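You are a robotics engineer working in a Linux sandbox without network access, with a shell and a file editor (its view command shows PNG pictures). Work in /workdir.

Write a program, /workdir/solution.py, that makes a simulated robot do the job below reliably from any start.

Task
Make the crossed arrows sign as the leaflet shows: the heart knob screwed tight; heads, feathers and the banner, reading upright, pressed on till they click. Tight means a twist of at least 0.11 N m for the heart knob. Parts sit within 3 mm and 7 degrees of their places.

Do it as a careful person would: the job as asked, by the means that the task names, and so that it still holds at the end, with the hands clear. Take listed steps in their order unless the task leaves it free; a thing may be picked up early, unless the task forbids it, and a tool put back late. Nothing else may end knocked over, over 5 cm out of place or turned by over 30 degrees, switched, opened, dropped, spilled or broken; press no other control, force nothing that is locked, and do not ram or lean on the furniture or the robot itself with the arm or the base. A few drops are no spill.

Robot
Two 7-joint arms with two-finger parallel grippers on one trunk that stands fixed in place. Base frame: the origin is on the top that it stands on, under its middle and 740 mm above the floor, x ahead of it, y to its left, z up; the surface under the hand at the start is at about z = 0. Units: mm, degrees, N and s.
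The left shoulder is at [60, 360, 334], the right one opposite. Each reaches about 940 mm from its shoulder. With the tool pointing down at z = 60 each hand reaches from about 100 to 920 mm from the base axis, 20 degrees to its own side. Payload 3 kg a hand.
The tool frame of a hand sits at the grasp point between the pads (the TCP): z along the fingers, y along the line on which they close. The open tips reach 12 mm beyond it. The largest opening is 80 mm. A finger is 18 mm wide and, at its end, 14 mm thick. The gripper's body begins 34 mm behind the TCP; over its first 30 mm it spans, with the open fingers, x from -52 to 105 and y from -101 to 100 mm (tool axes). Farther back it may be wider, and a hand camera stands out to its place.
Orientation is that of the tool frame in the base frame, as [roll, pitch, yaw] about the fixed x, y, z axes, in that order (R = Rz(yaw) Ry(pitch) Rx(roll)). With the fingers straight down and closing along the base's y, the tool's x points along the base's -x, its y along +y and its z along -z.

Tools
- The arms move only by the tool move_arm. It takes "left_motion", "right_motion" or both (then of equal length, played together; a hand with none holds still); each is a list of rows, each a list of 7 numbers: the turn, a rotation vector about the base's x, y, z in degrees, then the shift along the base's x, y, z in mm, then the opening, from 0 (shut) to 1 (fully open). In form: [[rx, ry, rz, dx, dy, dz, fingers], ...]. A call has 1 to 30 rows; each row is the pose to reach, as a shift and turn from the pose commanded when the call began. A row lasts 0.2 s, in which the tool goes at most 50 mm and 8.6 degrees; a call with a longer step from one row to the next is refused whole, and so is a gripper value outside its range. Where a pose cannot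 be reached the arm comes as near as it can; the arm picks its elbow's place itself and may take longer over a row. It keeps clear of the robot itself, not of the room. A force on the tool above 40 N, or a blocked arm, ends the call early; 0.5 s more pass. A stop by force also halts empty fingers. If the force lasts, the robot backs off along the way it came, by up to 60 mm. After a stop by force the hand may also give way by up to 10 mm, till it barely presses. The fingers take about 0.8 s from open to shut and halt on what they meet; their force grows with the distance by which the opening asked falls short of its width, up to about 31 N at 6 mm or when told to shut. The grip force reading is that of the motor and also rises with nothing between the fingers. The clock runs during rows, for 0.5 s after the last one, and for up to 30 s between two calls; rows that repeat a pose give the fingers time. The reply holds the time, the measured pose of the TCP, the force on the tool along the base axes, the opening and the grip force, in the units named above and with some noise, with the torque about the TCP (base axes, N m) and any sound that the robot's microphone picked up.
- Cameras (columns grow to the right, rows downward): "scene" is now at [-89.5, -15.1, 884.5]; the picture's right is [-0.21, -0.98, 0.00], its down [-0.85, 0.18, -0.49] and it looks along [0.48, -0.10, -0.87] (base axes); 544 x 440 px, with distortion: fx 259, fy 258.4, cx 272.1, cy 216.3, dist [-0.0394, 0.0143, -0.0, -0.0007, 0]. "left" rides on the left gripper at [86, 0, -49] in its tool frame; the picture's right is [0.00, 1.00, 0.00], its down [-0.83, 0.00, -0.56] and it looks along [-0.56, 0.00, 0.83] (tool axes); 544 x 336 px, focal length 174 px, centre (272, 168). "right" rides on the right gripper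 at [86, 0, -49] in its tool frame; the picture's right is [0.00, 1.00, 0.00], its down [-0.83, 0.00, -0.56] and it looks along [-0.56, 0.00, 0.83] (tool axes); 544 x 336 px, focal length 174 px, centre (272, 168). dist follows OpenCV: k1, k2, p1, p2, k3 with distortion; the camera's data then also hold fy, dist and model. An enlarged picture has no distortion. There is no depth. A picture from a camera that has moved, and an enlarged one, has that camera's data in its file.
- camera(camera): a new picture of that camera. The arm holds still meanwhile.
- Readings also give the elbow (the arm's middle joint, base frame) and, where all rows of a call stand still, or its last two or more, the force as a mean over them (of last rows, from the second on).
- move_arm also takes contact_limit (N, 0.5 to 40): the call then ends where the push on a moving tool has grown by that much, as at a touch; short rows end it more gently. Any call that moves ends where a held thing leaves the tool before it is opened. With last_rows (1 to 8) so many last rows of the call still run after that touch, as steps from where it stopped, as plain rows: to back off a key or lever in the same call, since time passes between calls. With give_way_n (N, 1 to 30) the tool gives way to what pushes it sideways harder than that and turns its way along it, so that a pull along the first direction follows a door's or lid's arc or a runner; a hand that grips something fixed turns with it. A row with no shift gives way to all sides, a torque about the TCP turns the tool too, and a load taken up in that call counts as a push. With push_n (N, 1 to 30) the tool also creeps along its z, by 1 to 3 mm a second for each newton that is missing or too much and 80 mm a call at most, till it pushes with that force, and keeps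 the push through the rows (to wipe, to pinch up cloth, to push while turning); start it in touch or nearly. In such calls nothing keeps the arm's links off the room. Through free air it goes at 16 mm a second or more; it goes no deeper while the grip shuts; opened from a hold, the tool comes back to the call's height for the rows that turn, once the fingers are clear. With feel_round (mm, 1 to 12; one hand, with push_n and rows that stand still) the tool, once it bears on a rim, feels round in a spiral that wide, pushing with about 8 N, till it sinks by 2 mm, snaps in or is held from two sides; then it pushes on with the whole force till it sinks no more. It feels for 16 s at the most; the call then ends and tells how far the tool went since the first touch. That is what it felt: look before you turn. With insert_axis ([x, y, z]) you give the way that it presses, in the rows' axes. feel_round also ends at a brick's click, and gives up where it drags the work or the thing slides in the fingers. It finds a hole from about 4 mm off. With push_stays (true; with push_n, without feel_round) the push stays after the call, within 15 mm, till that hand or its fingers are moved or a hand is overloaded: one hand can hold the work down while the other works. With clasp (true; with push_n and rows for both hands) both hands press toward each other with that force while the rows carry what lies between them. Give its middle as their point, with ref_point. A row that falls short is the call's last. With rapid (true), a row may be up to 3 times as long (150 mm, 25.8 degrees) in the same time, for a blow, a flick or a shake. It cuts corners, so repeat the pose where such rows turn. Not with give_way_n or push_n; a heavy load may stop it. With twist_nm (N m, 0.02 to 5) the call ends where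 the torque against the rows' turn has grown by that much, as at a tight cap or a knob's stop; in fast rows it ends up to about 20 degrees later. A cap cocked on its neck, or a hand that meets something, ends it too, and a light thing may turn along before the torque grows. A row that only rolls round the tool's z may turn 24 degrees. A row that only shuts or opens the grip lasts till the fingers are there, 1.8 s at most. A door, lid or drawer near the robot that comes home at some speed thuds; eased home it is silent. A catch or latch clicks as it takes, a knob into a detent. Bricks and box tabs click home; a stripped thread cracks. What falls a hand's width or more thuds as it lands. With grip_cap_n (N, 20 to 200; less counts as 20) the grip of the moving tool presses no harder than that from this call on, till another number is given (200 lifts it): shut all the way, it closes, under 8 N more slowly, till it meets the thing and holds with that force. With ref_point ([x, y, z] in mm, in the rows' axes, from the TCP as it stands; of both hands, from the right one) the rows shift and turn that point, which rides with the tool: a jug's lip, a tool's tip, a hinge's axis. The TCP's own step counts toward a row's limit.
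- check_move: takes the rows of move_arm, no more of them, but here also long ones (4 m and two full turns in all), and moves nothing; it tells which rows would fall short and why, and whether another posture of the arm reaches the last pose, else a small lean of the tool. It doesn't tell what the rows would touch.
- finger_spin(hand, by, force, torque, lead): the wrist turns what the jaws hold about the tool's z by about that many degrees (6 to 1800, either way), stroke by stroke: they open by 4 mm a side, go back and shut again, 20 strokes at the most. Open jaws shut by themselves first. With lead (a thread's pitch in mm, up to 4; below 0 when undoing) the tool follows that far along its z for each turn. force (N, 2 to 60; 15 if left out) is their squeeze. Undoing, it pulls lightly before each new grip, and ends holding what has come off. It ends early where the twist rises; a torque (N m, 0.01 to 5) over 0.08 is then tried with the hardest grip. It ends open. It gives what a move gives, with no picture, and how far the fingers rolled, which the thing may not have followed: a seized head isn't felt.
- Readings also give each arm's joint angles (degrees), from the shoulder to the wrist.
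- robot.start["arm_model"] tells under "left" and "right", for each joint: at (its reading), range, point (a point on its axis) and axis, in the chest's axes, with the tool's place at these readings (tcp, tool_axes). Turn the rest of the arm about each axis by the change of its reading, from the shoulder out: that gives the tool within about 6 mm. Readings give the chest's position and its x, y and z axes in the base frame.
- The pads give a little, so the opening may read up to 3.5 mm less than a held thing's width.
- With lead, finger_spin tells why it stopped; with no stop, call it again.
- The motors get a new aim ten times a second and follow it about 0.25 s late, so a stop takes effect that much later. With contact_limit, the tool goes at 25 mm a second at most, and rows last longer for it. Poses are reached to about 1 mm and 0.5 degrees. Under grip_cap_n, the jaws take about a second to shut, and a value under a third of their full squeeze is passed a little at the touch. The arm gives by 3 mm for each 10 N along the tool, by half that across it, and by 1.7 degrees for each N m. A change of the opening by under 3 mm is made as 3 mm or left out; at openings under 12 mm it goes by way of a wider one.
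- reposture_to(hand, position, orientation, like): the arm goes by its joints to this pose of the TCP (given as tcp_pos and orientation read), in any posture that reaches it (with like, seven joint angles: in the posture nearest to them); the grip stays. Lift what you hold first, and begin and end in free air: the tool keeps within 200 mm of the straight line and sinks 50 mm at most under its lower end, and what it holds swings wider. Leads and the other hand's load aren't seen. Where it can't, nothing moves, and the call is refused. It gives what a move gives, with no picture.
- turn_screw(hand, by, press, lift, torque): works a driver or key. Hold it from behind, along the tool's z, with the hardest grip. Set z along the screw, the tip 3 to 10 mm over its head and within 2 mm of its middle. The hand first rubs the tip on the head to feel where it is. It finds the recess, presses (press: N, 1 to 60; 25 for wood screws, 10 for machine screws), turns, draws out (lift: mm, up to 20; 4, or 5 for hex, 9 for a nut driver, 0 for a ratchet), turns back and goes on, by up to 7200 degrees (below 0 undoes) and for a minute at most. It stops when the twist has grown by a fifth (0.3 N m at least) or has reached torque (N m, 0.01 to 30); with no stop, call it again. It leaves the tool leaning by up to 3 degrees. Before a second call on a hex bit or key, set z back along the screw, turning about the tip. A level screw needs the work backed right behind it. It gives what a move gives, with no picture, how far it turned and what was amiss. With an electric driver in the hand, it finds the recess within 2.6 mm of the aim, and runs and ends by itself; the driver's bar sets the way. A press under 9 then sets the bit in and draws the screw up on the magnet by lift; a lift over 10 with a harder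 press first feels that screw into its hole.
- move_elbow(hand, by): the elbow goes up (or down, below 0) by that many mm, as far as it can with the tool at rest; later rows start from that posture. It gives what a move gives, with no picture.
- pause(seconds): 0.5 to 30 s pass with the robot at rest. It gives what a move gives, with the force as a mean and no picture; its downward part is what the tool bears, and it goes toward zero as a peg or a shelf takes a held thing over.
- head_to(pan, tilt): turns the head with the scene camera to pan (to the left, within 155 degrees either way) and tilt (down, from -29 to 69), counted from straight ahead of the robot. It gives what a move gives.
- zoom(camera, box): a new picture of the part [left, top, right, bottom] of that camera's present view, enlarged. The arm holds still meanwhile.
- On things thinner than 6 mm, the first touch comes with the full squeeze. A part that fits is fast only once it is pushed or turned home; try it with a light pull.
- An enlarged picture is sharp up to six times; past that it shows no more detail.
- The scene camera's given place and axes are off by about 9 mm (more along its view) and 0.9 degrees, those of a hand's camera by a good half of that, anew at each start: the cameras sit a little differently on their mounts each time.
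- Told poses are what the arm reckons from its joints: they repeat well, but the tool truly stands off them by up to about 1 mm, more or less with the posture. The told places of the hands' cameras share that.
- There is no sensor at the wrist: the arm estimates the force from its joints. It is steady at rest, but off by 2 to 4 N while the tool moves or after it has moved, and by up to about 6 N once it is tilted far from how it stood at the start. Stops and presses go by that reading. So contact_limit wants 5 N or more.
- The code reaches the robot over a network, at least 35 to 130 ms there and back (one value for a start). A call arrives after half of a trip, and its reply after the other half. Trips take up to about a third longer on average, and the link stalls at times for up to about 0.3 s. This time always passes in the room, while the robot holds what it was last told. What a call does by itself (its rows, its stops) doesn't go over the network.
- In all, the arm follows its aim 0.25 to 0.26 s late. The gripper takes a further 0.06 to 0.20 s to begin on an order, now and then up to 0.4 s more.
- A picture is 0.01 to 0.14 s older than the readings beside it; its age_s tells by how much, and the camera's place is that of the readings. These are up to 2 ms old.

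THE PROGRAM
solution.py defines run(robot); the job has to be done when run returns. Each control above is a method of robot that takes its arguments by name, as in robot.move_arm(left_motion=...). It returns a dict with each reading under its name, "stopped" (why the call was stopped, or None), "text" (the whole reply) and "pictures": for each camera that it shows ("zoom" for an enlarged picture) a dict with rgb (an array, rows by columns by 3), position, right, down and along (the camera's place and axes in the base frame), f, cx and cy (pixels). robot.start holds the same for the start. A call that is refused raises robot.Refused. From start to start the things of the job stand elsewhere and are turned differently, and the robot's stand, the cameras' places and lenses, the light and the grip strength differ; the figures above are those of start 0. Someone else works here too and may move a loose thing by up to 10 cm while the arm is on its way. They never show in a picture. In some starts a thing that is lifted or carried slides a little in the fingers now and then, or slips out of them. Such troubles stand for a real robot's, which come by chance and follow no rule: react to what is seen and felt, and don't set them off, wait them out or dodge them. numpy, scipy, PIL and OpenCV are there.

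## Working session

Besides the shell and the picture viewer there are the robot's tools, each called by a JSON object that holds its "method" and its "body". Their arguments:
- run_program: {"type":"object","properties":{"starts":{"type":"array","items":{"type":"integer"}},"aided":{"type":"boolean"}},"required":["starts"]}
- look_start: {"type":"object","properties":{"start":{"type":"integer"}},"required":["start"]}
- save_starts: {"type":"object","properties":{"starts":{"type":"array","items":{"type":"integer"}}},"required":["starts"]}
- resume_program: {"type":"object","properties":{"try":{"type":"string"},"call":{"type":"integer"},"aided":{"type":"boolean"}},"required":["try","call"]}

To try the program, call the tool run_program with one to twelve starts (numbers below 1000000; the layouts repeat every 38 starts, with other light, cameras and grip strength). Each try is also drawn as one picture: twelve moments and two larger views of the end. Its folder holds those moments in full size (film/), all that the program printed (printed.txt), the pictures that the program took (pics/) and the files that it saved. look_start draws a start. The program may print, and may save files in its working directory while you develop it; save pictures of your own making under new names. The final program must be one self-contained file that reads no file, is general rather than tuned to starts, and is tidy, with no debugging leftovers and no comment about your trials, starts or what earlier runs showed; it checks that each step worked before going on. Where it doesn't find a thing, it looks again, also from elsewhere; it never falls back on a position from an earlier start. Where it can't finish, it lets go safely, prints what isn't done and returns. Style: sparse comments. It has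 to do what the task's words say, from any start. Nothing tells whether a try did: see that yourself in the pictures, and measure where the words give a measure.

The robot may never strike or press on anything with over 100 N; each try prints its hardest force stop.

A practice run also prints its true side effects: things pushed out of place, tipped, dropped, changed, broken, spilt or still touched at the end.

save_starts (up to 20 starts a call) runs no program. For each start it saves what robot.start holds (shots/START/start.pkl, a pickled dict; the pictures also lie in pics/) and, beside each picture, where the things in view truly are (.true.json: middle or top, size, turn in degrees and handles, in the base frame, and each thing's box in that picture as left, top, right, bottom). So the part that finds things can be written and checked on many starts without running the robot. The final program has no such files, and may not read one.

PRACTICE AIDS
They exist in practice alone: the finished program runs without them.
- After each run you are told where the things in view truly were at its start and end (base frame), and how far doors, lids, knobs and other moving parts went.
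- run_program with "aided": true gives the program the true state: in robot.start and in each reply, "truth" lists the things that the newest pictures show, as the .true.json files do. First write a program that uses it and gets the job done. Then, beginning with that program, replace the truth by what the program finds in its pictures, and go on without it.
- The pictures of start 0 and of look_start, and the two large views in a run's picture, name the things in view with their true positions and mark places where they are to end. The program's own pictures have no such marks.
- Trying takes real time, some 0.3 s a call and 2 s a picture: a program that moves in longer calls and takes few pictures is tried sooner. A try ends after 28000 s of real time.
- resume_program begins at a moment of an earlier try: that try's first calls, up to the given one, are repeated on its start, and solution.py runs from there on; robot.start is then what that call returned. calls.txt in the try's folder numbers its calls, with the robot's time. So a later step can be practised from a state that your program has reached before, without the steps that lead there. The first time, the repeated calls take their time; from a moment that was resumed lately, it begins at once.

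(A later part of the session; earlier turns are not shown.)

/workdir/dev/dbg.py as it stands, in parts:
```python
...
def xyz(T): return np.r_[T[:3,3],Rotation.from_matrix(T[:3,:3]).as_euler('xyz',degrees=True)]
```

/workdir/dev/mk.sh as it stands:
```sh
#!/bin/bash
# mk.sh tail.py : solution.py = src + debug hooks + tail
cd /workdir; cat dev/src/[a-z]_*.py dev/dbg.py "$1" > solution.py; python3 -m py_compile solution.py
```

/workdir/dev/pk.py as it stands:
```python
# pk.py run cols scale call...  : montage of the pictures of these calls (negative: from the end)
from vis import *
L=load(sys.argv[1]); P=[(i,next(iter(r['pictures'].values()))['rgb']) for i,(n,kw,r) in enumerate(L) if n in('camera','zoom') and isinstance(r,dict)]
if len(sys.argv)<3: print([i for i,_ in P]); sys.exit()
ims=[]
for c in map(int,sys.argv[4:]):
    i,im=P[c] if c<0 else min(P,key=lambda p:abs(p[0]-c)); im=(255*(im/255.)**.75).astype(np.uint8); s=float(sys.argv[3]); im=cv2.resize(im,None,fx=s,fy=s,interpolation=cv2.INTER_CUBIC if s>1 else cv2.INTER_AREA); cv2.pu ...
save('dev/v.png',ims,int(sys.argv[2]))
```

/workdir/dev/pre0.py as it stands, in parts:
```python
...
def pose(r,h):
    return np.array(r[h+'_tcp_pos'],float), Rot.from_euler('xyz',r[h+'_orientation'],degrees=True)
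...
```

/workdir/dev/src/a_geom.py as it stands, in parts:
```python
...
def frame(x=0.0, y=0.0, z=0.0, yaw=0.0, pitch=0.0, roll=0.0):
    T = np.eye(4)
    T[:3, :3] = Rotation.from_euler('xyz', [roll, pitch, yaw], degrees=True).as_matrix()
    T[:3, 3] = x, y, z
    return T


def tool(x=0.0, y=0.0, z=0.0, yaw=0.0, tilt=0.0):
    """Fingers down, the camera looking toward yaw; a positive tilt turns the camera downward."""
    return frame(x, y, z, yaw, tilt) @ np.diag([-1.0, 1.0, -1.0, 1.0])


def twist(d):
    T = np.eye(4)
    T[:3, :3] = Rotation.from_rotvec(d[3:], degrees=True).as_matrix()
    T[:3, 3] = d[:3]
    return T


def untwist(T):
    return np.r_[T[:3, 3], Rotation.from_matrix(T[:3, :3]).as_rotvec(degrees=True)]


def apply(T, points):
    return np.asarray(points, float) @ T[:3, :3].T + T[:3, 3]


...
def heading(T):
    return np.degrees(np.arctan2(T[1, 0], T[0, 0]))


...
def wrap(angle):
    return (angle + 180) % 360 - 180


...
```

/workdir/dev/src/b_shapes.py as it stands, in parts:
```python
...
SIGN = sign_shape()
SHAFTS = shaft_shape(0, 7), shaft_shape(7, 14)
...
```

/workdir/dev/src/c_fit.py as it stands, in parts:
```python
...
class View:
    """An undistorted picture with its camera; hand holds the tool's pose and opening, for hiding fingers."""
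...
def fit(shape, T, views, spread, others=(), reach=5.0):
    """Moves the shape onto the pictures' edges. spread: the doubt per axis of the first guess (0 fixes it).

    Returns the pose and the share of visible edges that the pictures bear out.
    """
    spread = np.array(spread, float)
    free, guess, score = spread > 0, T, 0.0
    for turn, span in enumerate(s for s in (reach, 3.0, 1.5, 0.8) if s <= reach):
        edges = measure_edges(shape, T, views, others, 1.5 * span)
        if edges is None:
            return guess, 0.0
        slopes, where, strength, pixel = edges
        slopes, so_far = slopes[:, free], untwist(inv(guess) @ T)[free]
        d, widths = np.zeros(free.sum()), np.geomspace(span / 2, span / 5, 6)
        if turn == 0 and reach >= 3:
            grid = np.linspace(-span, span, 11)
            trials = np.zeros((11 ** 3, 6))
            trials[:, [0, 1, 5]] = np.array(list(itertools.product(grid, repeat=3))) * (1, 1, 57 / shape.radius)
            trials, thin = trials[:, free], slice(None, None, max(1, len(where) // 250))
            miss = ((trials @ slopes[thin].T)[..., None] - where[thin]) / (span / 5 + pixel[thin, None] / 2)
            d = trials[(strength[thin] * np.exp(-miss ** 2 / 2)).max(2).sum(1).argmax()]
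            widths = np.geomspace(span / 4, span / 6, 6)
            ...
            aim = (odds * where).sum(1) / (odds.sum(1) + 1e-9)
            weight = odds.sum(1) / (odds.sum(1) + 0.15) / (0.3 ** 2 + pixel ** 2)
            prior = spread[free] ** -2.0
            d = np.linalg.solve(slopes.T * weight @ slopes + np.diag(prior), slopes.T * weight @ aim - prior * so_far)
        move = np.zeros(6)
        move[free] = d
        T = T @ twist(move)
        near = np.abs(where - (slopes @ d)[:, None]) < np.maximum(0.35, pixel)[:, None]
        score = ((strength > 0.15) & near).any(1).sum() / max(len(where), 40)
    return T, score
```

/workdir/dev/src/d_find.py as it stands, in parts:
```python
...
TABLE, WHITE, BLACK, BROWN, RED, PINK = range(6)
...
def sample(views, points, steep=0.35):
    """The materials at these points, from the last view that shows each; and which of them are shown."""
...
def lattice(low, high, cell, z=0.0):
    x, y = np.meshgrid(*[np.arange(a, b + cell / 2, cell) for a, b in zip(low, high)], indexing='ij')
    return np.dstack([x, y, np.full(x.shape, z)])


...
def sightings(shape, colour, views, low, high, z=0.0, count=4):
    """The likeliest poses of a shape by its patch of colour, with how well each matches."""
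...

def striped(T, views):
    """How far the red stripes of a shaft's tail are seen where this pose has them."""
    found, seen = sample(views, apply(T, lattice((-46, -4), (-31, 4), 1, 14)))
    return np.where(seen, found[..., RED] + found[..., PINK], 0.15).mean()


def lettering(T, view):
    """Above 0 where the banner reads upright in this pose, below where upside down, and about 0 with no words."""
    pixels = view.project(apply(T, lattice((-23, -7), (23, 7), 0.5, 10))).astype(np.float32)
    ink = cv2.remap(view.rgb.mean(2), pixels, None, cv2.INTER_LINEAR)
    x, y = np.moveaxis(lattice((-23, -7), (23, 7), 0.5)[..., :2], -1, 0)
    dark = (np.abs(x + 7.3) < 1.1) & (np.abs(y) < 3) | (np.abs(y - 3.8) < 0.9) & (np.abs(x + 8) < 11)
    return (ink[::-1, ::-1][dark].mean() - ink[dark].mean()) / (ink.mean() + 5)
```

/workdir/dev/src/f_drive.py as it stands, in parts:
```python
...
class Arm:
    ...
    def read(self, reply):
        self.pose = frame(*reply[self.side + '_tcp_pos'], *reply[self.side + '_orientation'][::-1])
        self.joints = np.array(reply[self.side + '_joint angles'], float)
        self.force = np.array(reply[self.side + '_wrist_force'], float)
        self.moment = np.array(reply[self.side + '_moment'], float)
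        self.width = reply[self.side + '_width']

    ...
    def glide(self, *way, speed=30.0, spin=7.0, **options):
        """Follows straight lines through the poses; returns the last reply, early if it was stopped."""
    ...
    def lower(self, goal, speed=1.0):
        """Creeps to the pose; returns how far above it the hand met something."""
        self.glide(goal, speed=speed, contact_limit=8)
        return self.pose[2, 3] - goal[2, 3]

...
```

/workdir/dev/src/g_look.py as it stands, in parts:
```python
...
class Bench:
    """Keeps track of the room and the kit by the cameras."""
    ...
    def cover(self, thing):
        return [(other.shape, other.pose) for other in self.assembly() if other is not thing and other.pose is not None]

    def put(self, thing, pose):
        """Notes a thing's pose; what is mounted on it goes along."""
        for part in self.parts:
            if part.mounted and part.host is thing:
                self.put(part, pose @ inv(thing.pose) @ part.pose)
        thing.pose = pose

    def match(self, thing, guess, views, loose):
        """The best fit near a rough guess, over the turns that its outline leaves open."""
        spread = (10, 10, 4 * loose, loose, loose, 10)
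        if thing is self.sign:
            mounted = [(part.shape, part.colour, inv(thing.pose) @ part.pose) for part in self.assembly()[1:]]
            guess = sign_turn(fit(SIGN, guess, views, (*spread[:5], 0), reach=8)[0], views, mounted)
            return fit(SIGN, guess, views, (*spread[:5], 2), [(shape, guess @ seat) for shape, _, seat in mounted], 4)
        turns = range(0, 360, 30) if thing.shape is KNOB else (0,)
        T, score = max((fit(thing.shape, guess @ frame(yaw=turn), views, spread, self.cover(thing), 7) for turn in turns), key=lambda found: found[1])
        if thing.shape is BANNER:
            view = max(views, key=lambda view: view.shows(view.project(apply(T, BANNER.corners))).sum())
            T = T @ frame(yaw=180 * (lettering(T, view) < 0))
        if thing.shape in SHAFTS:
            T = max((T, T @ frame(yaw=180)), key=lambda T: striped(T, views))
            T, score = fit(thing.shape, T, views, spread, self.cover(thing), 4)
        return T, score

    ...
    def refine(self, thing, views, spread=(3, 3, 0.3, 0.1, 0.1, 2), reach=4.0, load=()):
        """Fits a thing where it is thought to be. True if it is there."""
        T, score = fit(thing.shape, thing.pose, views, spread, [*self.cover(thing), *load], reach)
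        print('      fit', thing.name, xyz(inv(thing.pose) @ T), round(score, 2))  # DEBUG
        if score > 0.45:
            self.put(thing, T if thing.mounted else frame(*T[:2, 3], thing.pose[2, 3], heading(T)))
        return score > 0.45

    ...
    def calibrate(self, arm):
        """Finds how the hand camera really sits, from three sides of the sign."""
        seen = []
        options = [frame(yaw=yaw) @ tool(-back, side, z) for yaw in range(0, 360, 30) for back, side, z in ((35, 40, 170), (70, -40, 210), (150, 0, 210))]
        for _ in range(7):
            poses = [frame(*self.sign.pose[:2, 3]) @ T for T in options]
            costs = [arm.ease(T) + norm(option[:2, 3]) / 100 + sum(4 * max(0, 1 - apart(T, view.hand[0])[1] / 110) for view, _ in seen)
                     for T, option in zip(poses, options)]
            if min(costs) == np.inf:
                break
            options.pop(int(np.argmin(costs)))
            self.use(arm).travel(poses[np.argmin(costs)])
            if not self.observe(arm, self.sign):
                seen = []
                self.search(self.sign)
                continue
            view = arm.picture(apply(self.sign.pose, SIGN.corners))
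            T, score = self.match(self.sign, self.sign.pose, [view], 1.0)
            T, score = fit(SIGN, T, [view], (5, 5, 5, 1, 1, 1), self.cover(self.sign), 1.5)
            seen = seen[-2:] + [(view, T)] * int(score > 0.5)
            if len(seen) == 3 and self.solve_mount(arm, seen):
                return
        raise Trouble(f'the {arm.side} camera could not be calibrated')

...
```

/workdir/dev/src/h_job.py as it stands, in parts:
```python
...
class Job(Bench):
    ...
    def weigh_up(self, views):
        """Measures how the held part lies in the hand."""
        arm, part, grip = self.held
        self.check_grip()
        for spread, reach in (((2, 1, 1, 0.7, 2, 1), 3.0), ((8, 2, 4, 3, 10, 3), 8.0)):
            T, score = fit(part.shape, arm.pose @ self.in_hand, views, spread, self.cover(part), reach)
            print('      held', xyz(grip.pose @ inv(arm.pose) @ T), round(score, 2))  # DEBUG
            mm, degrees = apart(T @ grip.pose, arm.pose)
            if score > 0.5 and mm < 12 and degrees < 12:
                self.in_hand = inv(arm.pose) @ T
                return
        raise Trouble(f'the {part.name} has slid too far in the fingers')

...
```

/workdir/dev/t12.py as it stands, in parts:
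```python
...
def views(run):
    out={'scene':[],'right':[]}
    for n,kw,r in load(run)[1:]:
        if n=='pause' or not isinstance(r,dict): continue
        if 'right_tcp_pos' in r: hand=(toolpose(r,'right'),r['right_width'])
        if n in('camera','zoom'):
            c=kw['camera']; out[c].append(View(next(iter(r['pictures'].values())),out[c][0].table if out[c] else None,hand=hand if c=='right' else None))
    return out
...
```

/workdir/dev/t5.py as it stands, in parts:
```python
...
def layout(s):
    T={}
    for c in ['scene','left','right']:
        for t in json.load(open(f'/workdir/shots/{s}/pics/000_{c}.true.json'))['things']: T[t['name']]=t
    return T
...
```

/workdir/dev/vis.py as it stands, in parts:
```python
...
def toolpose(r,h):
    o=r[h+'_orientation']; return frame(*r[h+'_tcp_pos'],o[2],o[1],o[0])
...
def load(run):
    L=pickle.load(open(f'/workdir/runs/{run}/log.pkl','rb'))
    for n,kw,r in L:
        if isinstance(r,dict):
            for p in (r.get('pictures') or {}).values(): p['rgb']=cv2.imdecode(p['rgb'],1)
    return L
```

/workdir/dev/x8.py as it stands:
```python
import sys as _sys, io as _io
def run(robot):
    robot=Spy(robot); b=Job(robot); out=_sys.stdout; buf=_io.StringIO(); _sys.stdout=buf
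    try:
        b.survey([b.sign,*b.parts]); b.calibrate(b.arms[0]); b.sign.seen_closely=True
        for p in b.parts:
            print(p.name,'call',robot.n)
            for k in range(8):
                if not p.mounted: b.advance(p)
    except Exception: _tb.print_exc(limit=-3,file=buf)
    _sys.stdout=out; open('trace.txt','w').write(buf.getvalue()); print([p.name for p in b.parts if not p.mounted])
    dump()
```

```bash
cd /workdir; python3 - <<'E'
import sys; sys.path.insert(0,'dev')
from vis import *
L=load('023_start0')
for i,(n,kw,r) in enumerate(L):
    if n=='move_arm' and 'contact_limit' in kw: print(i,len(kw['right_motion']),np.round(kw['right_motion'][-1],1),r['stopped'],r['right_tcp_pos'],r['right_wrist_force'])
print(L[-5][2].keys())
E
python3 dev/pk.py 023_start0
```

```text
39 18 [  0.1  -0.2  -0.    0.1   0.2 -24.5   0.3] None [271.6, 134.6, 13.8] [-0.6, -0.3, 1.6]
60 16 [  0.1  -0.1   0.2   0.1  -0.1 -14.8   0. ] None [346.6, -51.7, 47.0] [-0.1, 0.4, 0.5]
61 16 [  0.1  -0.1   0.2   0.1  -0.1 -14.8   0. ] stopped in row 5 (right hand): the force on the tool changed by as much as was asked; the commanded pose now lies on the row's line, as far along as the tool got [346.7, -51.7, 45.4] [0.2, 1.1, 0.4]
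80 16 [  0.    0.   -0.1  -0.1   0.3 -14.6   0. ] None [346.3, -51.1, 46.5] [1.3, 0.9, 0.4]
81 16 [  0.    0.   -0.1  -0.1   0.3 -14.6   0. ] None [346.3, -51.5, 32.2] [1.7, 0.0, 1.4]
98 17 [ -0.1  -0.1   0.    0.3  -0.4 -23.9   0.3] None [361.3, -216.8, 13.9] [0.8, -0.7, -0.8]
125 16 [ -0.    0.1  -0.    0.2   0.  -14.6   0. ] stopped in row 12 (right hand): the force on the tool changed by as much as was asked; the commanded pose now lies on the row's line, as far along as the tool got [368.3, 1.7, 52.8] [-0.3, -0.6, 0.1]
158 16 [  0.   -0.1   0.    0.1  -0.  -14.8   0. ] stopped in row 9 (right hand): the force on the tool changed by as much as was asked; the commanded pose now lies on the row's line, as far along as the tool got [369.1, 1.8, 54.2] [-0.4, -0.1, 1.8]
177 16 [ -0.    0.1  -0.2   0.   -0.  -14.8   0. ] stopped in row 8 (right hand): the force on the tool changed by as much as was asked; the commanded pose now lies on the row's line, as far along as the tool got [369.7, 2.2, 54.9] [-0.4, 0.0, 1.8]
dict_keys(['stopped', 'text', 'time_s', 'left_tcp_pos', 'left_orientation', 'left_wrist_force', 'left_moment', 'left_width', 'left_finger_force', 'left_joint angles', 'left_elbow', 'right_tcp_pos', 'right_orientation', 'right_wrist_force', 'right_moment', 'right_width', 'right_finger_force', 'right_joint angles', 'right_elbow', "right joints allow a turn about the tool's z of", 'chest position', 'chest axes', 'head pan, tilt', 'pictures'])
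[4, 5, 6, 7, 8, 9, 10, 11, 12, 13, 14, 17, 18, 19, 21, 22, 23, 25, 26, 27, 28, 30, 31, 34, 45, 46, 47, 53, 54, 65, 66, 67, 73, 74, 88, 89, 91, 92, 95, 103, 104, 105, 111, 112, 118, 119, 129, 130, 131, 137, 138, 144, 145, 151, 152, 162, 163, 164, 170, 171]
```

```bash
cd /workdir; python3 - <<'E'
import json,glob
for f in glob.glob('shots/0/pics/*scene*.true.json'):
    d=json.load(open(f))
    for t in (d if isinstance(d,list) else d.get('things',d)): print(t)
E
python3 dev/pk.py 023_start0 3 1 91 92 95 103 105 112
```

```text
{'name': 'round sign', 'centre': [332.0, -38.0, 21.0], 'size': [240.0, 240.0, 41.0], 'yaw': -87.0, 'tilt': 0, 'foot_top_z': [0.0, 41.0], 'box': [222, 202, 287, 262]}
{'name': 'white arrow shaft', 'centre': [290.0, 140.0, 12.0], 'size': [200.0, 16.0, 23.0], 'yaw': -166.0, 'tilt': 0, 'foot_top_z': [0.0, 23.0], 'box': [197, 226, 221, 276]}
{'name': 'brown arrow shaft', 'centre': [332.0, -218.0, 12.0], 'size': [200.0, 16.0, 23.0], 'yaw': 2.0, 'tilt': 0, 'foot_top_z': [0.0, 23.0], 'box': [293, 199, 312, 247]}
{'name': 'white arrow head', 'centre': [196.0, -312.0, 5.0], 'size': [58.0, 44.0, 10.0], 'yaw': -54.0, 'tilt': 0, 'foot_top_z': [0.0, 10.0], 'box': [327, 245, 342, 260]}
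{'name': 'white arrow feather', 'centre': [543.0, 300.0, 5.0], 'size': [76.0, 44.0, 10.0], 'yaw': -99.0, 'tilt': 0, 'foot_top_z': [0.0, 10.0], 'box': [153, 195, 173, 205]}
{'name': 'brown arrow head', 'centre': [256.0, 288.0, 5.0], 'size': [58.0, 44.0, 10.0], 'yaw': 144.0, 'tilt': 0, 'foot_top_z': [0.0, 10.0], 'box': [162, 256, 178, 274]}
{'name': 'brown arrow feather', 'centre': [325.0, -429.0, 5.0], 'size': [76.0, 44.0, 10.0], 'yaw': 17.0, 'tilt': 0, 'foot_top_z': [0.0, 10.0], 'box': [347, 205, 366, 225]}
{'name': 'heart knob', 'centre': [628.0, -403.0, 13.0], 'size': [50.0, 45.0, 26.0], 'yaw': -134.0, 'tilt': 0, 'foot_top_z': [0.0, 26.0], 'box': [322, 149, 332, 159]}
{'name': 'word banner', 'centre': [343.0, -339.0, 5.0], 'size': [80.0, 28.0, 10.0], 'yaw': 26.0, 'tilt': 0, 'foot_top_z': [0.0, 10.0], 'box': [322, 205, 342, 223]}
{'name': 'leaflet', 'centre': [628.0, -63.0, 133.0], 'size': [420.0, 193.0, 265.0], 'yaw': -90.0, 'tilt': 0, 'foot_top_z': [0.0, 265.0], 'box': [187, 102, 302, 195]}
{'name': 'light switch rocker', 'centre': [734.0, -500.0, 453.0], 'handles': [[735.0, -500.0, 433.0]], 'moves': 'turns', 'axis': [0.0, -1.0, 0.0], 'pivot': [735.0, -500.0, 453.0], 'now': 7.0, 'shut_open': [-7.0, 7.0], 'box': [358, 21, 378, 42]}
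```

View /workdir/dev/v.png

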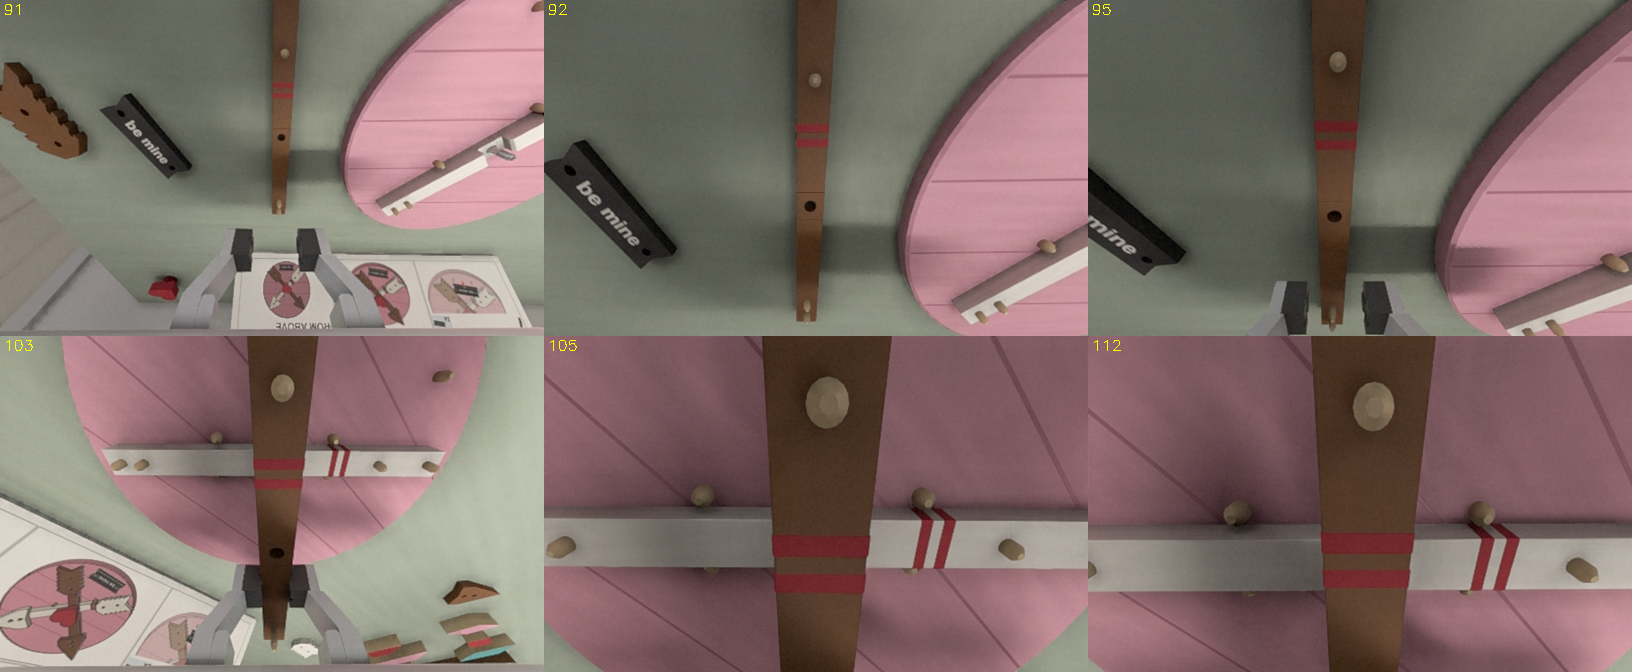

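```bash
cd /workdir; cat dev/t12.py; echo ------; cat dev/t5.py; echo -----; cat dev/t14.py | head -40; ls runs
```

```text
from t5 import *
COL=dict(zip(names,[PINK,WHITE,BROWN,RED,WHITE,BROWN,WHITE,BROWN,BLACK]))
PAL=np.array([(0,110,0),(255,255,255),(0,0,255),(255,160,0),(255,0,0),(255,120,220)])
def views(run):
    out={'scene':[],'right':[]}
    for n,kw,r in load(run)[1:]:
        if n=='pause' or not isinstance(r,dict): continue
        if 'right_tcp_pos' in r: hand=(toolpose(r,'right'),r['right_width'])
        if n in('camera','zoom'):
            c=kw['camera']; out[c].append(View(next(iter(r['pictures'].values())),out[c][0].table if out[c] else None,hand=hand if c=='right' else None))
    return out
if __name__=='__main__':
  ims=[]
  for s in (2,3,7,18,20,27,30,32):
    V=views(f'018_start{s}'); T=layout(s); print(s,V['scene'][0].table,V['right'][0].table)
    for c in V:
        m,seen=sample(V[c],lattice((-50,-950),(800,450),3.5)); ims.append((m@PAL+~seen[...,None]*60).clip(0,255).astype(np.uint8)[::-1,::-1])
    for n in names:
        o=[]
        for c in V:
            for P,sc in sightings(SH[n],COL[n],V[c],(0,-950),(700,450)):
                d=norm(P[:2,3]-T[n]['centre'][:2]) if n in T else -1
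                F,f=fit(SH[n],P,V[c][1:],(10,10,0,0,0,10),reach=7)
                o.append('%s%s%.2f/%.2f'%(c[0],'*%d:'%d if d<45 else ' ',sc,f))
        if s in(2,7,18): print('   ',n,' '.join(o))
  save('dev/v.png',ims,4)
------
from vis import *
import time
names=['round sign','white arrow shaft','brown arrow shaft','heart knob','white arrow head','brown arrow head','white arrow feather','brown arrow feather','word banner']
def layout(s):
    T={}
    for c in ['scene','left','right']:
        for t in json.load(open(f'/workdir/shots/{s}/pics/000_{c}.true.json'))['things']: T[t['name']]=t
    return T
def trueroom(T):
    r=Room(); r.wall=740. if max(t['centre'][0] for t in T.values())>700 or 'light switch rocker' not in T else 690.; r.foot[:]=2000
    for n,t in T.items():
        if 'leaflet' in n and 'size' in t:
            m=np.abs(r.YS-t['centre'][1])<t['size'][0]/2+5; r.foot[m]=t['centre'][0]-t['size'][1]/2
    return r
if __name__=='__main__':
  for s in range(38):
    st=pickle.load(open(f'/workdir/shots/{s}/start.pkl','rb')); T=layout(s); room=trueroom(T)
    C={h:Chain(h,st,room) for h in('left','right')}; far=np.array([[0,0,5000,1.]])
    def best(h,P):
        q=C[h].solve(P)
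        return C[h].strain(q,far).min() if len(q) else np.inf
    S=frame(*T['round sign']['centre'][:2],0,T['round sign']['yaw']); W=S@frame(z=18,yaw=45); B=S@frame(z=18,yaw=135)
    goal=dict(zip(names[1:],[W,B,S@frame(z=32),W@frame(96.5,0,14),B@frame(96.5,0,14),W@frame(-87,0,14),B@frame(-87,0,14),S@frame(0,-94,18)]))
    out=[]
    for n,G in goal.items():
        if n not in T: out.append('   ?    '); continue
        P=frame(*T[n]['centre'][:2],0,T[n]['yaw'])
        def grips(tilt):
            if 'shaft' in n: return [tool(x,0,14,a,tilt) for x in(-20,20) for a in(0,180)]
            if 'knob' in n: return [tool(0,0,26,a,tilt) for a in(45,135,225,315)]
            return [tool(-19 if 'head' in n else 8 if 'feather' in n else 0,0,14,a,tilt) for a in(0,180)]
        opts=[(max(best(h,P@g),best(h,raised(P@g,50)))+max(best(h,G@g),best(h,raised(G@g,40))),h) for h in C for g in grips(0)]
        c,h=min(opts); place=min(best(hh,G@g) for hh in C for g in grips(0))
        txt='%s%4.1f'%(h[0],c)
        if c>7:
            c2=min((best(hh,raised(P@g,3))+abs(t)/20,hh,t) for hh in C for t in(-45,-30,-15,0,15,30,45) for g in grips(t))
            txt+='[pl%.1f %s%d:%.1f]'%(place,c2[1][0],c2[2],c2[0])
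        out.append(txt)
    print(s,' '.join(out))
-----
from t12 import *
def tone_at(V,pts):
    out=np.full((len(pts),3),np.nan)
    for v in V:
        u=v.project(pts); ok=v.shows(u,2)&~v.behind_fingers(pts); t=tones(v.rgb)-v.table
        c,r=np.round(u[ok]).astype(int).T; out[ok]=t[r,c]
    return out[~np.isnan(out[:,0])]
for run in [f'018_start{s}' for s in (2,3,7,18,20,27,30,32)]+[f'015_start{s}' for s in (49,56,62,72,111)]:
    s=int(run.split('start')[1])%38; T=layout(s)
    try: V=views(run)
    except Exception as e: print(run,e); continue
    line=[]
    for c in V:
      W=[]
      for n in ('white arrow feather','white arrow head'):
        if n not in T: continue
        for P,sc in sightings(SH[n],WHITE,V[c],np.array(T[n]['centre'][:2])-70,np.array(T[n]['centre'][:2])+70,count=1):
            F,f=fit(SH[n],P,V[c][1:],(10,10,0,0,0,10),reach=7)
            if f>.55:
                t=tone_at(V[c][1:],apply(F,[(x,y,10) for x in np.arange(-18,-4,2.) for y in (-10,-8,8,10)]))
                rr=tone_at(V[c][1:],apply(F,np.c_[arc(0,0,52,n=40),np.zeros(40)]))
                if len(t): W.append('%s W%s sd%.3f T%s sd%.3f'%(c[0],np.median(t,0),t[:,:2].sum(1).std(),np.median(rr,0),1.48*np.median(np.abs(rr[:,:2].sum(1)-np.median(rr[:,:2].sum(1))))))
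      line+=W[:1]
    print(run[4:],' | '.join(line))
002_start1
004_start0
005_start0
006_start8
007_start0
008_start0
009_start0
010_start0
011_start0
012_start0
013_start0
014_start16
015_start111
015_start41
015_start49
015_start56
015_start62
015_start72
016_start36
016_start41
017_start0
018_start18
018_start2
018_start20
018_start27
018_start3
018_start30
018_start32
018_start7
019_start0
020_start0
021_start0
021_start7
022_start0
023_start0
```

```bash
cd /workdir; python3 - <<'E'
import re
p='dev/src/d_find.py'; s=open(p).read()
a=s.index('def striped'); b=s.index('def lettering')
s=s[:a]+'''def shaft_ends(T, views, colour):
    """Slides and turns a shaft's pose along its line so that its red stripes and its ends lie where they are seen."""
    points = lattice((-180, -4), (180, 4), 1, 14)
    found, seen = sample(views, apply(T, points))
    red = np.where(seen, found[..., RED] + found[..., PINK], 0.15).mean(1)
    body = np.where(seen, found[..., colour], 0.5).mean(1)

    def evidence(shift, way):
        x = way * (points[:, 0, 0] - shift)
        return 2 * red[np.abs(x + 38.6) < 6].mean() + body[np.abs(np.abs(x) - 92) < 7].mean() - body[np.abs(np.abs(x) - 110) < 7].mean()

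    shift, way = max(itertools.product(range(-60, 61), (1, -1)), key=lambda option: evidence(*option))
    return T @ frame(shift, yaw=90 - 90 * way)


'''+s[b:]
open(p,'w').write(s)
p='dev/src/g_look.py'; s=open(p).read()
s=s.replace('''            T = max((T, T @ frame(yaw=180)), key=lambda T: striped(T, views))
            T, score = fit(thing.shape, T, views, spread, self.cover(thing), 4)''','''            T, score = fit(thing.shape, shaft_ends(T, views, thing.colour), views, spread, self.cover(thing), 4)''')
open(p,'w').write(s)
p='dev/src/c_fit.py'; s=open(p).read()
s=s.replace('''        slopes, so_far = slopes[:, free], untwist(inv(guess) @ T)[free]
''','''        bearing, slopes, so_far = slopes[:, :2] ** 2, slopes[:, free], untwist(inv(guess) @ T)[free]
''')
s=s.replace('''        score = ((strength > 0.15) & near).any(1).sum() / max(len(where), 40)''','''        score = (((strength > 0.15) & near).any(1) @ bearing / np.maximum(bearing.sum(0), 12)).min()''')
s=s.replace('''    Returns the pose and the share of visible edges that the pictures bear out.''','''    Returns the pose and the share of visible edges that the pictures bear out, in the worse of two directions.''')
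open(p,'w').write(s)
E
cat > dev/t16.py <<'E'
from t12 import *
class R: pass
def bench(run):
    L=load(run); r=R(); r.start=L[0][2]; return Bench(r),L
if __name__=='__main__':
  for s in (2,3,7,18,20,27,30,32):
    V=views(f'018_start{s}'); T=layout(s); b,_=bench(f'018_start{s}'); o=[]
    for n,th in zip(names,[b.sign,*b.parts]):
        txt=''
        for P,sc in sightings(th.shape,th.colour,V['scene'][1:],b.LOW,b.HIGH):
            if sc<.5: continue
            F,f=b.match(th,P,V['scene'][1:],1.0)
            d=norm(F[:2,3]-T[n]['centre'][:2]) if n in T else 999
            txt+=' %s%.2f/%.2f'%('*%d,%d:'%(d,wrap(heading(F)-T[n]['yaw'])) if d<45 else '',sc,f)
        o.append(n.split()[-1][:3]+txt)
    print(s,' | '.join(o))
E
python3 dev/t16.py
```

```text
2 sig *13,0:0.89/0.76 | sha *13,0:0.85/0.79 0.53/0.15 0.51/0.28 | sha *17,0:0.84/0.45 0.66/0.13 0.63/0.13 | kno 0.83/0.53 0.67/0.34 | hea 0.74/0.28 0.60/0.31 0.60/0.36 0.53/0.28 | hea *12,0:0.79/0.89 | fea *13,1:0.98/0.70 0.57/0.25 0.56/0.34 0.52/0.17 | fea | ban
3 sig *8,0:0.78/0.69 | sha *10,0:0.87/0.78 0.71/0.12 0.60/0.27 0.52/0.37 | sha | kno 0.82/0.52 0.70/0.43 0.63/0.57 0.63/0.64 | hea 0.72/0.28 0.56/0.28 0.54/0.32 0.54/0.36 | hea *8,0:0.83/0.96 | fea *6,0:0.86/0.84 0.61/0.29 0.55/0.27 0.52/0.31 | fea | ban 0.60/0.29 0.58/0.17
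7 sig *2,0:0.65/0.62 | sha *11,1:0.85/0.76 0.55/0.19 0.54/0.19 0.53/0.38 | sha | kno *20,1:0.95/0.61 0.83/0.48 0.65/0.66 | hea 0.73/0.32 0.61/0.30 0.55/0.30 0.53/0.32 | hea *6,0:0.83/0.81 0.55/0.22 | fea *0,1:0.95/0.72 0.57/0.27 0.56/0.26 | fea 0.55/0.17 | ban *29,2:0.75/0.33 0.57/0.31 0.56/0.20 0.56/0.24
18 sig *20,0:0.99/0.46 | sha *21,0:0.86/0.69 0.52/0.16 0.51/0.29 | sha *23,0:0.87/0.62 | kno *22,1:0.98/0.81 0.82/0.39 | hea *21,0:0.97/0.68 0.60/0.23 0.60/0.25 | hea *29,0:0.96/0.89 0.60/0.21 | fea *25,0:0.99/0.71 0.58/0.18 0.56/0.25 0.54/0.20 | fea *23,0:0.92/0.62 0.57/0.23 | ban *26,0:0.80/0.89
20 sig *10,0:0.91/0.70 | sha 0.56/0.17 *10,0:0.54/0.55 0.53/0.33 0.52/0.17 | sha | kno *12,0:0.99/0.78 0.83/0.51 0.64/0.58 | hea 0.73/0.19 0.61/0.27 0.55/0.30 0.52/0.45 | hea *10,0:0.81/0.91 0.56/0.33 | fea *11,0:0.98/0.68 0.60/0.26 0.57/0.28 0.51/0.32 | fea | ban 0.53/0.26
27 sig *11,0:0.99/0.84 | sha *9,0:0.88/0.77 0.55/0.19 0.54/0.20 0.52/0.26 | sha *5,0:0.79/0.44 | kno *8,0:1.00/0.99 0.81/0.41 0.64/0.52 | hea 0.83/0.30 0.61/0.31 0.57/0.29 0.52/0.32 | hea 0.79/0.35 *8,0:0.76/0.98 | fea *9,0:0.96/0.72 0.57/0.21 0.57/0.27 0.56/0.17 | fea *5,1:0.70/0.48 | ban *4,0:0.82/0.92
30 sig *3,0:0.90/0.66 | sha *7,0:0.88/0.81 0.56/0.15 0.51/0.25 0.50/0.17 | sha *6,0:0.90/0.54 0.60/0.14 | kno 0.80/0.56 0.61/0.40 | hea 0.70/0.19 0.59/0.19 0.53/0.31 0.51/0.27 | hea *2,0:0.74/0.89 | fea *2,0:0.98/0.80 0.61/0.28 0.56/0.26 0.53/0.33 | fea | ban *5,0:0.80/0.95
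32 sig *15,0:0.98/0.59 | sha *11,0:0.90/0.81 0.74/0.31 0.74/0.16 0.55/0.20 | sha *10,0:0.84/0.55 | kno *15,0:0.98/0.94 0.80/0.37 0.63/0.60 | hea *21,0:0.95/0.67 0.60/0.41 0.57/0.27 0.51/0.20 | hea *13,0:0.92/0.95 0.75/0.35 | fea *16,0:0.94/0.75 0.59/0.25 0.58/0.29 0.56/0.27 | fea *16,0:0.72/0.66 0.53/0.20 | ban *12,0:0.82/0.98
```

```bash
cd /workdir; python3 - <<'E'
p='dev/src/f_drive.py'; s=open(p).read()
s=s.replace('''        self.glide(goal, speed=speed, contact_limit=8)
        return''','''        if self.glide(goal, speed=speed, contact_limit=8)['stopped']:
            self.glide(goal, speed=speed, contact_limit=8)
        return''')
open(p,'w').write(s)
E
dev/mk.sh dev/x8.py
```

```text
(no output)
```

{"method": "run_program", "body": {"starts": [0]}}

```text
start 0: the program ran to its end; ended at 72 s after 52 calls; force stops 0; side effects: ca white is still touched; picture: runs/024_start0/film.png
truly, at the start (base frame, mm): round sign middle [332.0, -38.0, 21.0], turned -87.0 degrees; white arrow shaft middle [290.0, 140.0, 12.0], turned -166.0 degrees; brown arrow shaft middle [332.0, -218.0, 12.0], turned 2.0 degrees; white arrow head middle [196.0, -312.0, 5.0], turned -54.0 degrees; white arrow feather middle [543.0, 300.0, 5.0], turned -99.0 degrees; brown arrow head middle [256.0, 288.0, 5.0], turned 144.0 degrees; brown arrow feather middle [325.0, -429.0, 5.0], turned 17.0 degrees; heart knob middle [628.0, -403.0, 13.0], turned -134.0 degrees; word banner middle [343.0, -339.0, 5.0], turned 26.0 degrees; leaflet middle [628.0, -63.0, 133.0], turned -90.0 degrees; light switch rocker middle [734.0, -500.0, 453.0], turned to 7.0 degrees (shut -7.0, open 7.0)
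truly, at the end (base frame, mm): round sign middle [332.0, -38.0, 21.0], turned -87.0 degrees; white arrow shaft middle [332.0, -38.0, 59.0], turned -43.0 degrees; brown arrow shaft middle [332.0, -218.0, 12.0], turned 2.0 degrees; white arrow head middle [196.0, -312.0, 5.0], turned -54.0 degrees; white arrow feather middle [543.0, 300.0, 5.0], turned -99.0 degrees; brown arrow head middle [256.0, 288.0, 5.0], turned 144.0 degrees; brown arrow feather middle [325.0, -429.0, 5.0], turned 17.0 degrees; heart knob middle [628.0, -403.0, 13.0], turned -134.0 degrees; word banner middle [343.0, -339.0, 5.0], turned 26.0 degrees; leaflet middle [628.0, -63.0, 133.0], turned -90.0 degrees; pink long wedge block middle [428.0, 456.0, 9.0], turned 4.0 degrees; red short wedge block middle [421.0, 383.0, 9.0], turned -3.0 degrees; white square block middle [428.0, 527.0, 9.0], turned -176.0 degrees; red square block middle [283.0, 454.0, 9.0], turned -178.0 degrees; pink slim slant block middle [283.0, 381.0, 9.0], turned 4.0 degrees; teal wide slant block middle [283.0, 527.0, 9.0], turned -176.0 degrees
truly, parts that move: light switch rocker turns from -7 (shut) to 7 (open) degrees: 7 at the start, 7 to 7 on the way, 7 at the end
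['white shaft', 'brown shaft', 'heart knob', 'white head', 'brown head', 'white feather', 'brown feather', 'banner']
```

```bash
cd /workdir; cat runs/024_start0/trace.txt; python3 dev/pk.py 024_start0 2 1.5 -4 -3 -2 -1
```

```text
   saw brown feather [ 332.8 -422.7    3.     0.4   -0.8 -159.8] 0.67 0.27
   saw sign [324.7 -39.   -2.5  -0.2   0.2 -87.8] 0.99 0.49
   saw sign [338.9 -37.2  -2.6   0.1  -0.3 -87.8] 0.99 0.6
   saw sign [331.  -30.3  -2.9   0.2   0.2 -87.8] 0.99 0.56
   mount right [-2.3 -3.6 -6.4  0.2  0.3 -0.1] 0.35
white shaft call 28
   saw white shaft [ 290.7  139.9    0.     0.     0.  -165.7] 0.75 0.73
      fit white shaft [-0.   0.1 -0.  -0.   0.   0. ] 0.8
   grip white shaft right 0 15.2 [-0.1 -0.3 -0.   0.1  0.   0.1] [ 0.  -1.2  4.3]
      fit sign [-0.5 -0.1 -0.3 -0.1 -0.1 -0. ] 0.54
      held [-0.3  0.5 -0.3 -0.1 -0.3  0.1] 0.74
      fit sign [ 0.  -0.  -0.4 -0.1 -0.1 -0. ] 0.52
    off [-0.1  0.3 18.3 -0.1 -0.3  0.3]
      held [ 0.3  0.4 -0.2 -0.1 -0.2  0.1] 0.76
      fit sign [ 0.3  0.1 -0.1 -0.1 -0.   0.1] 0.43
Traceback (most recent call last):
  File "solution.py", line 1410, in advance
    self.attach()
    ~~~~~~~~~~~^^
  File "solution.py", line 1296, in attach
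    T = self.line_up()
  File "solution.py", line 1279, in line_up
    raise Trouble(f'the seat of the {part.name} is not to be seen')
<run_path>.Trouble: the seat of the white shaft is not to be seen
```

View /workdir/dev/v.png

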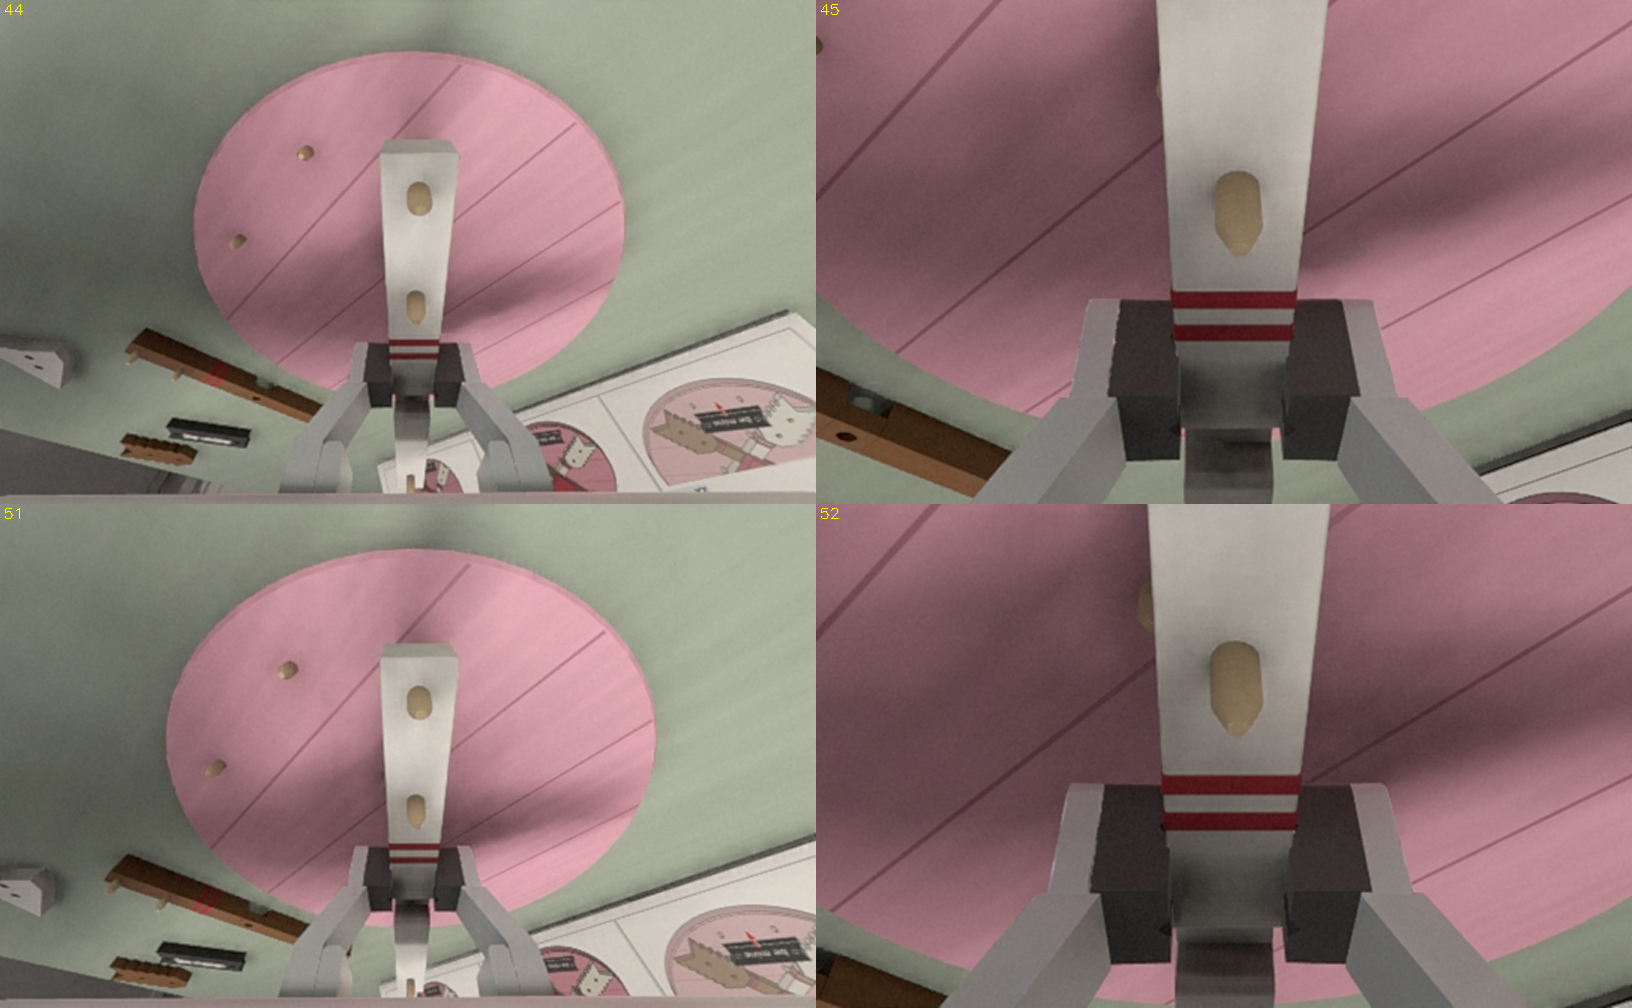

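```bash
cd /workdir; cat > dev/t17.py <<'E'
from t12 import *
def handviews(run,mount):
    out={}; table=None
    for i,(n,kw,r) in enumerate(load(run)):
        if not isinstance(r,dict): continue
        if 'right_tcp_pos' in r: hand=(toolpose(r,'right'),r['right_width'])
        if n in('camera','zoom') and kw['camera']=='right':
            out[i]=View(next(iter(r['pictures'].values())),table,mount,hand); table=out[i].table
    return out
if __name__=='__main__':
  rng=np.random.default_rng(0)
  V=handviews('024_start0',twist([-2.3,-3.6,-6.4,.2,.3,-.1])); S=frame(332,-38,0,-87.5)
  for ids in ((44,),(44,45),(51,52)):
    v=[V[i] for i in ids]; L=[(SHAFTS[0],v[0].hand[0]@inv(frame(-20)@tool(0,0,14)))]
    T,s=fit(SIGN,S,v,(3,3,.3,.1,.1,2),L,4); print(ids,xyz(T),s)
    print(np.sort([fit(SIGN,T@frame(d*np.cos(a),d*np.sin(a),0,rng.normal(0,3)),v,(3,3,.3,.1,.1,2),L,4)[1] for d in (9,15,40) for a in np.radians(np.arange(0,360,45))]))
    print('turn',np.array([fit(SIGN,T@frame(yaw=a),v,(3,3,.3,.1,.1,2),L,4)[1] for a in (5,10,20,90,180)]))
E
python3 dev/t17.py
```

```text
(44,) [331.61 -37.72  -0.35  -0.1   -0.12 -87.57] 0.514553749298793
[0.04 0.06 0.06 0.06 0.07 0.07 0.08 0.09 0.09 0.09 0.1  0.11 0.13 0.15 0.15 0.53 0.53 0.53 0.54 0.54 0.54 0.54 0.55 0.56]
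turn [0.53 0.54 0.32 0.26 0.44]
(44, 45) [331.59 -37.71  -0.37  -0.12  -0.13 -87.59] 0.5149695583255787
[0.03 0.05 0.05 0.07 0.08 0.08 0.08 0.09 0.09 0.09 0.1  0.11 0.12 0.15 0.25 0.35 0.52 0.52 0.53 0.53 0.53 0.54 0.54 0.54]
turn [0.53 0.55 0.26 0.21 0.41]
(51, 52) [331.72 -38.01  -0.09  -0.09  -0.07 -87.52] 0.4262722402036947
[0.04 0.04 0.05 0.05 0.06 0.06 0.07 0.07 0.07 0.08 0.09 0.09 0.1  0.12 0.12 0.15 0.22 0.26 0.27 0.42 0.43 0.43 0.43 0.43]
turn [0.42 0.43 0.24 0.22 0.34]
```

```bash
cd /workdir; python3 - <<'E'
p='dev/src/g_look.py'; s=open(p).read()
s=s.replace('''        if score > 0.45:
            self.put(thing, T if thing.mounted else frame(*T[:2, 3], thing.pose[2, 3], heading(T)))
        return score > 0.45''','''        there = score > (0.32 if thing is self.sign else 0.42)
        if there:
            self.put(thing, T if thing.mounted else frame(*T[:2, 3], thing.pose[2, 3], heading(T)))
        return there''')
s=s.replace("int(score > 0.5)","int(score > 0.38)")
open(p,'w').write(s)
p='dev/src/h_job.py'; s=open(p).read()
s=s.replace("if score > 0.5 and mm < 12","if score > 0.42 and mm < 12")
open(p,'w').write(s)
E
grep -n "0.32\|0.38\|0.42" dev/src/g_look.py dev/src/h_job.py; dev/mk.sh dev/x8.py
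```

```text
dev/src/g_look.py:111:        there = score > (0.32 if thing is self.sign else 0.42)
dev/src/g_look.py:188:            seen = seen[-2:] + [(view, T)] * int(score > 0.38)
dev/src/h_job.py:130:            if score > 0.42 and mm < 12 and degrees < 12:
```

{"method": "run_program", "body": {"starts": [0]}}

```text
start 0: the program ran to its end; ended at 164 s after 110 calls; force stops 0; side effects: none; picture: runs/025_start0/film.png
truly, at the start (base frame, mm): round sign middle [332.0, -38.0, 21.0], turned -87.0 degrees; white arrow shaft middle [290.0, 140.0, 12.0], turned -166.0 degrees; brown arrow shaft middle [332.0, -218.0, 12.0], turned 2.0 degrees; white arrow head middle [196.0, -312.0, 5.0], turned -54.0 degrees; white arrow feather middle [543.0, 300.0, 5.0], turned -99.0 degrees; brown arrow head middle [256.0, 288.0, 5.0], turned 144.0 degrees; brown arrow feather middle [325.0, -429.0, 5.0], turned 17.0 degrees; heart knob middle [628.0, -403.0, 13.0], turned -134.0 degrees; word banner middle [343.0, -339.0, 5.0], turned 26.0 degrees; leaflet middle [628.0, -63.0, 133.0], turned -90.0 degrees; light switch rocker middle [734.0, -500.0, 453.0], turned to 7.0 degrees (shut -7.0, open 7.0)
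truly, at the end (base frame, mm): round sign middle [280.0, -35.0, 21.0], turned -88.0 degrees; white arrow shaft middle [280.0, -35.0, 30.0], turned -43.0 degrees; brown arrow shaft middle [332.0, -218.0, 12.0], turned 2.0 degrees; white arrow head middle [196.0, -312.0, 5.0], turned -54.0 degrees; white arrow feather middle [543.0, 300.0, 5.0], turned -99.0 degrees; brown arrow head middle [256.0, 288.0, 5.0], turned 144.0 degrees; brown arrow feather middle [325.0, -429.0, 5.0], turned 17.0 degrees; heart knob middle [628.0, -403.0, 13.0], turned -134.0 degrees; word banner middle [343.0, -339.0, 5.0], turned 26.0 degrees; red short wedge block middle [421.0, 383.0, 9.0], turned -3.0 degrees; pink long wedge block middle [428.0, 456.0, 9.0], turned 4.0 degrees; pink slim slant block middle [283.0, 381.0, 9.0], turned 4.0 degrees; leaflet middle [628.0, -63.0, 133.0], turned -90.0 degrees; white square block middle [428.0, 527.0, 9.0], turned -176.0 degrees; red square block middle [283.0, 454.0, 9.0], turned -178.0 degrees; teal wide slant block middle [283.0, 527.0, 9.0], turned -176.0 degrees
truly, parts that move: light switch rocker turns from -7 (shut) to 7 (open) degrees: 7 at the start, 7 to 7 on the way, 7 at the end
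['brown shaft', 'heart knob', 'white head', 'brown head', 'white feather', 'brown feather', 'banner']
```

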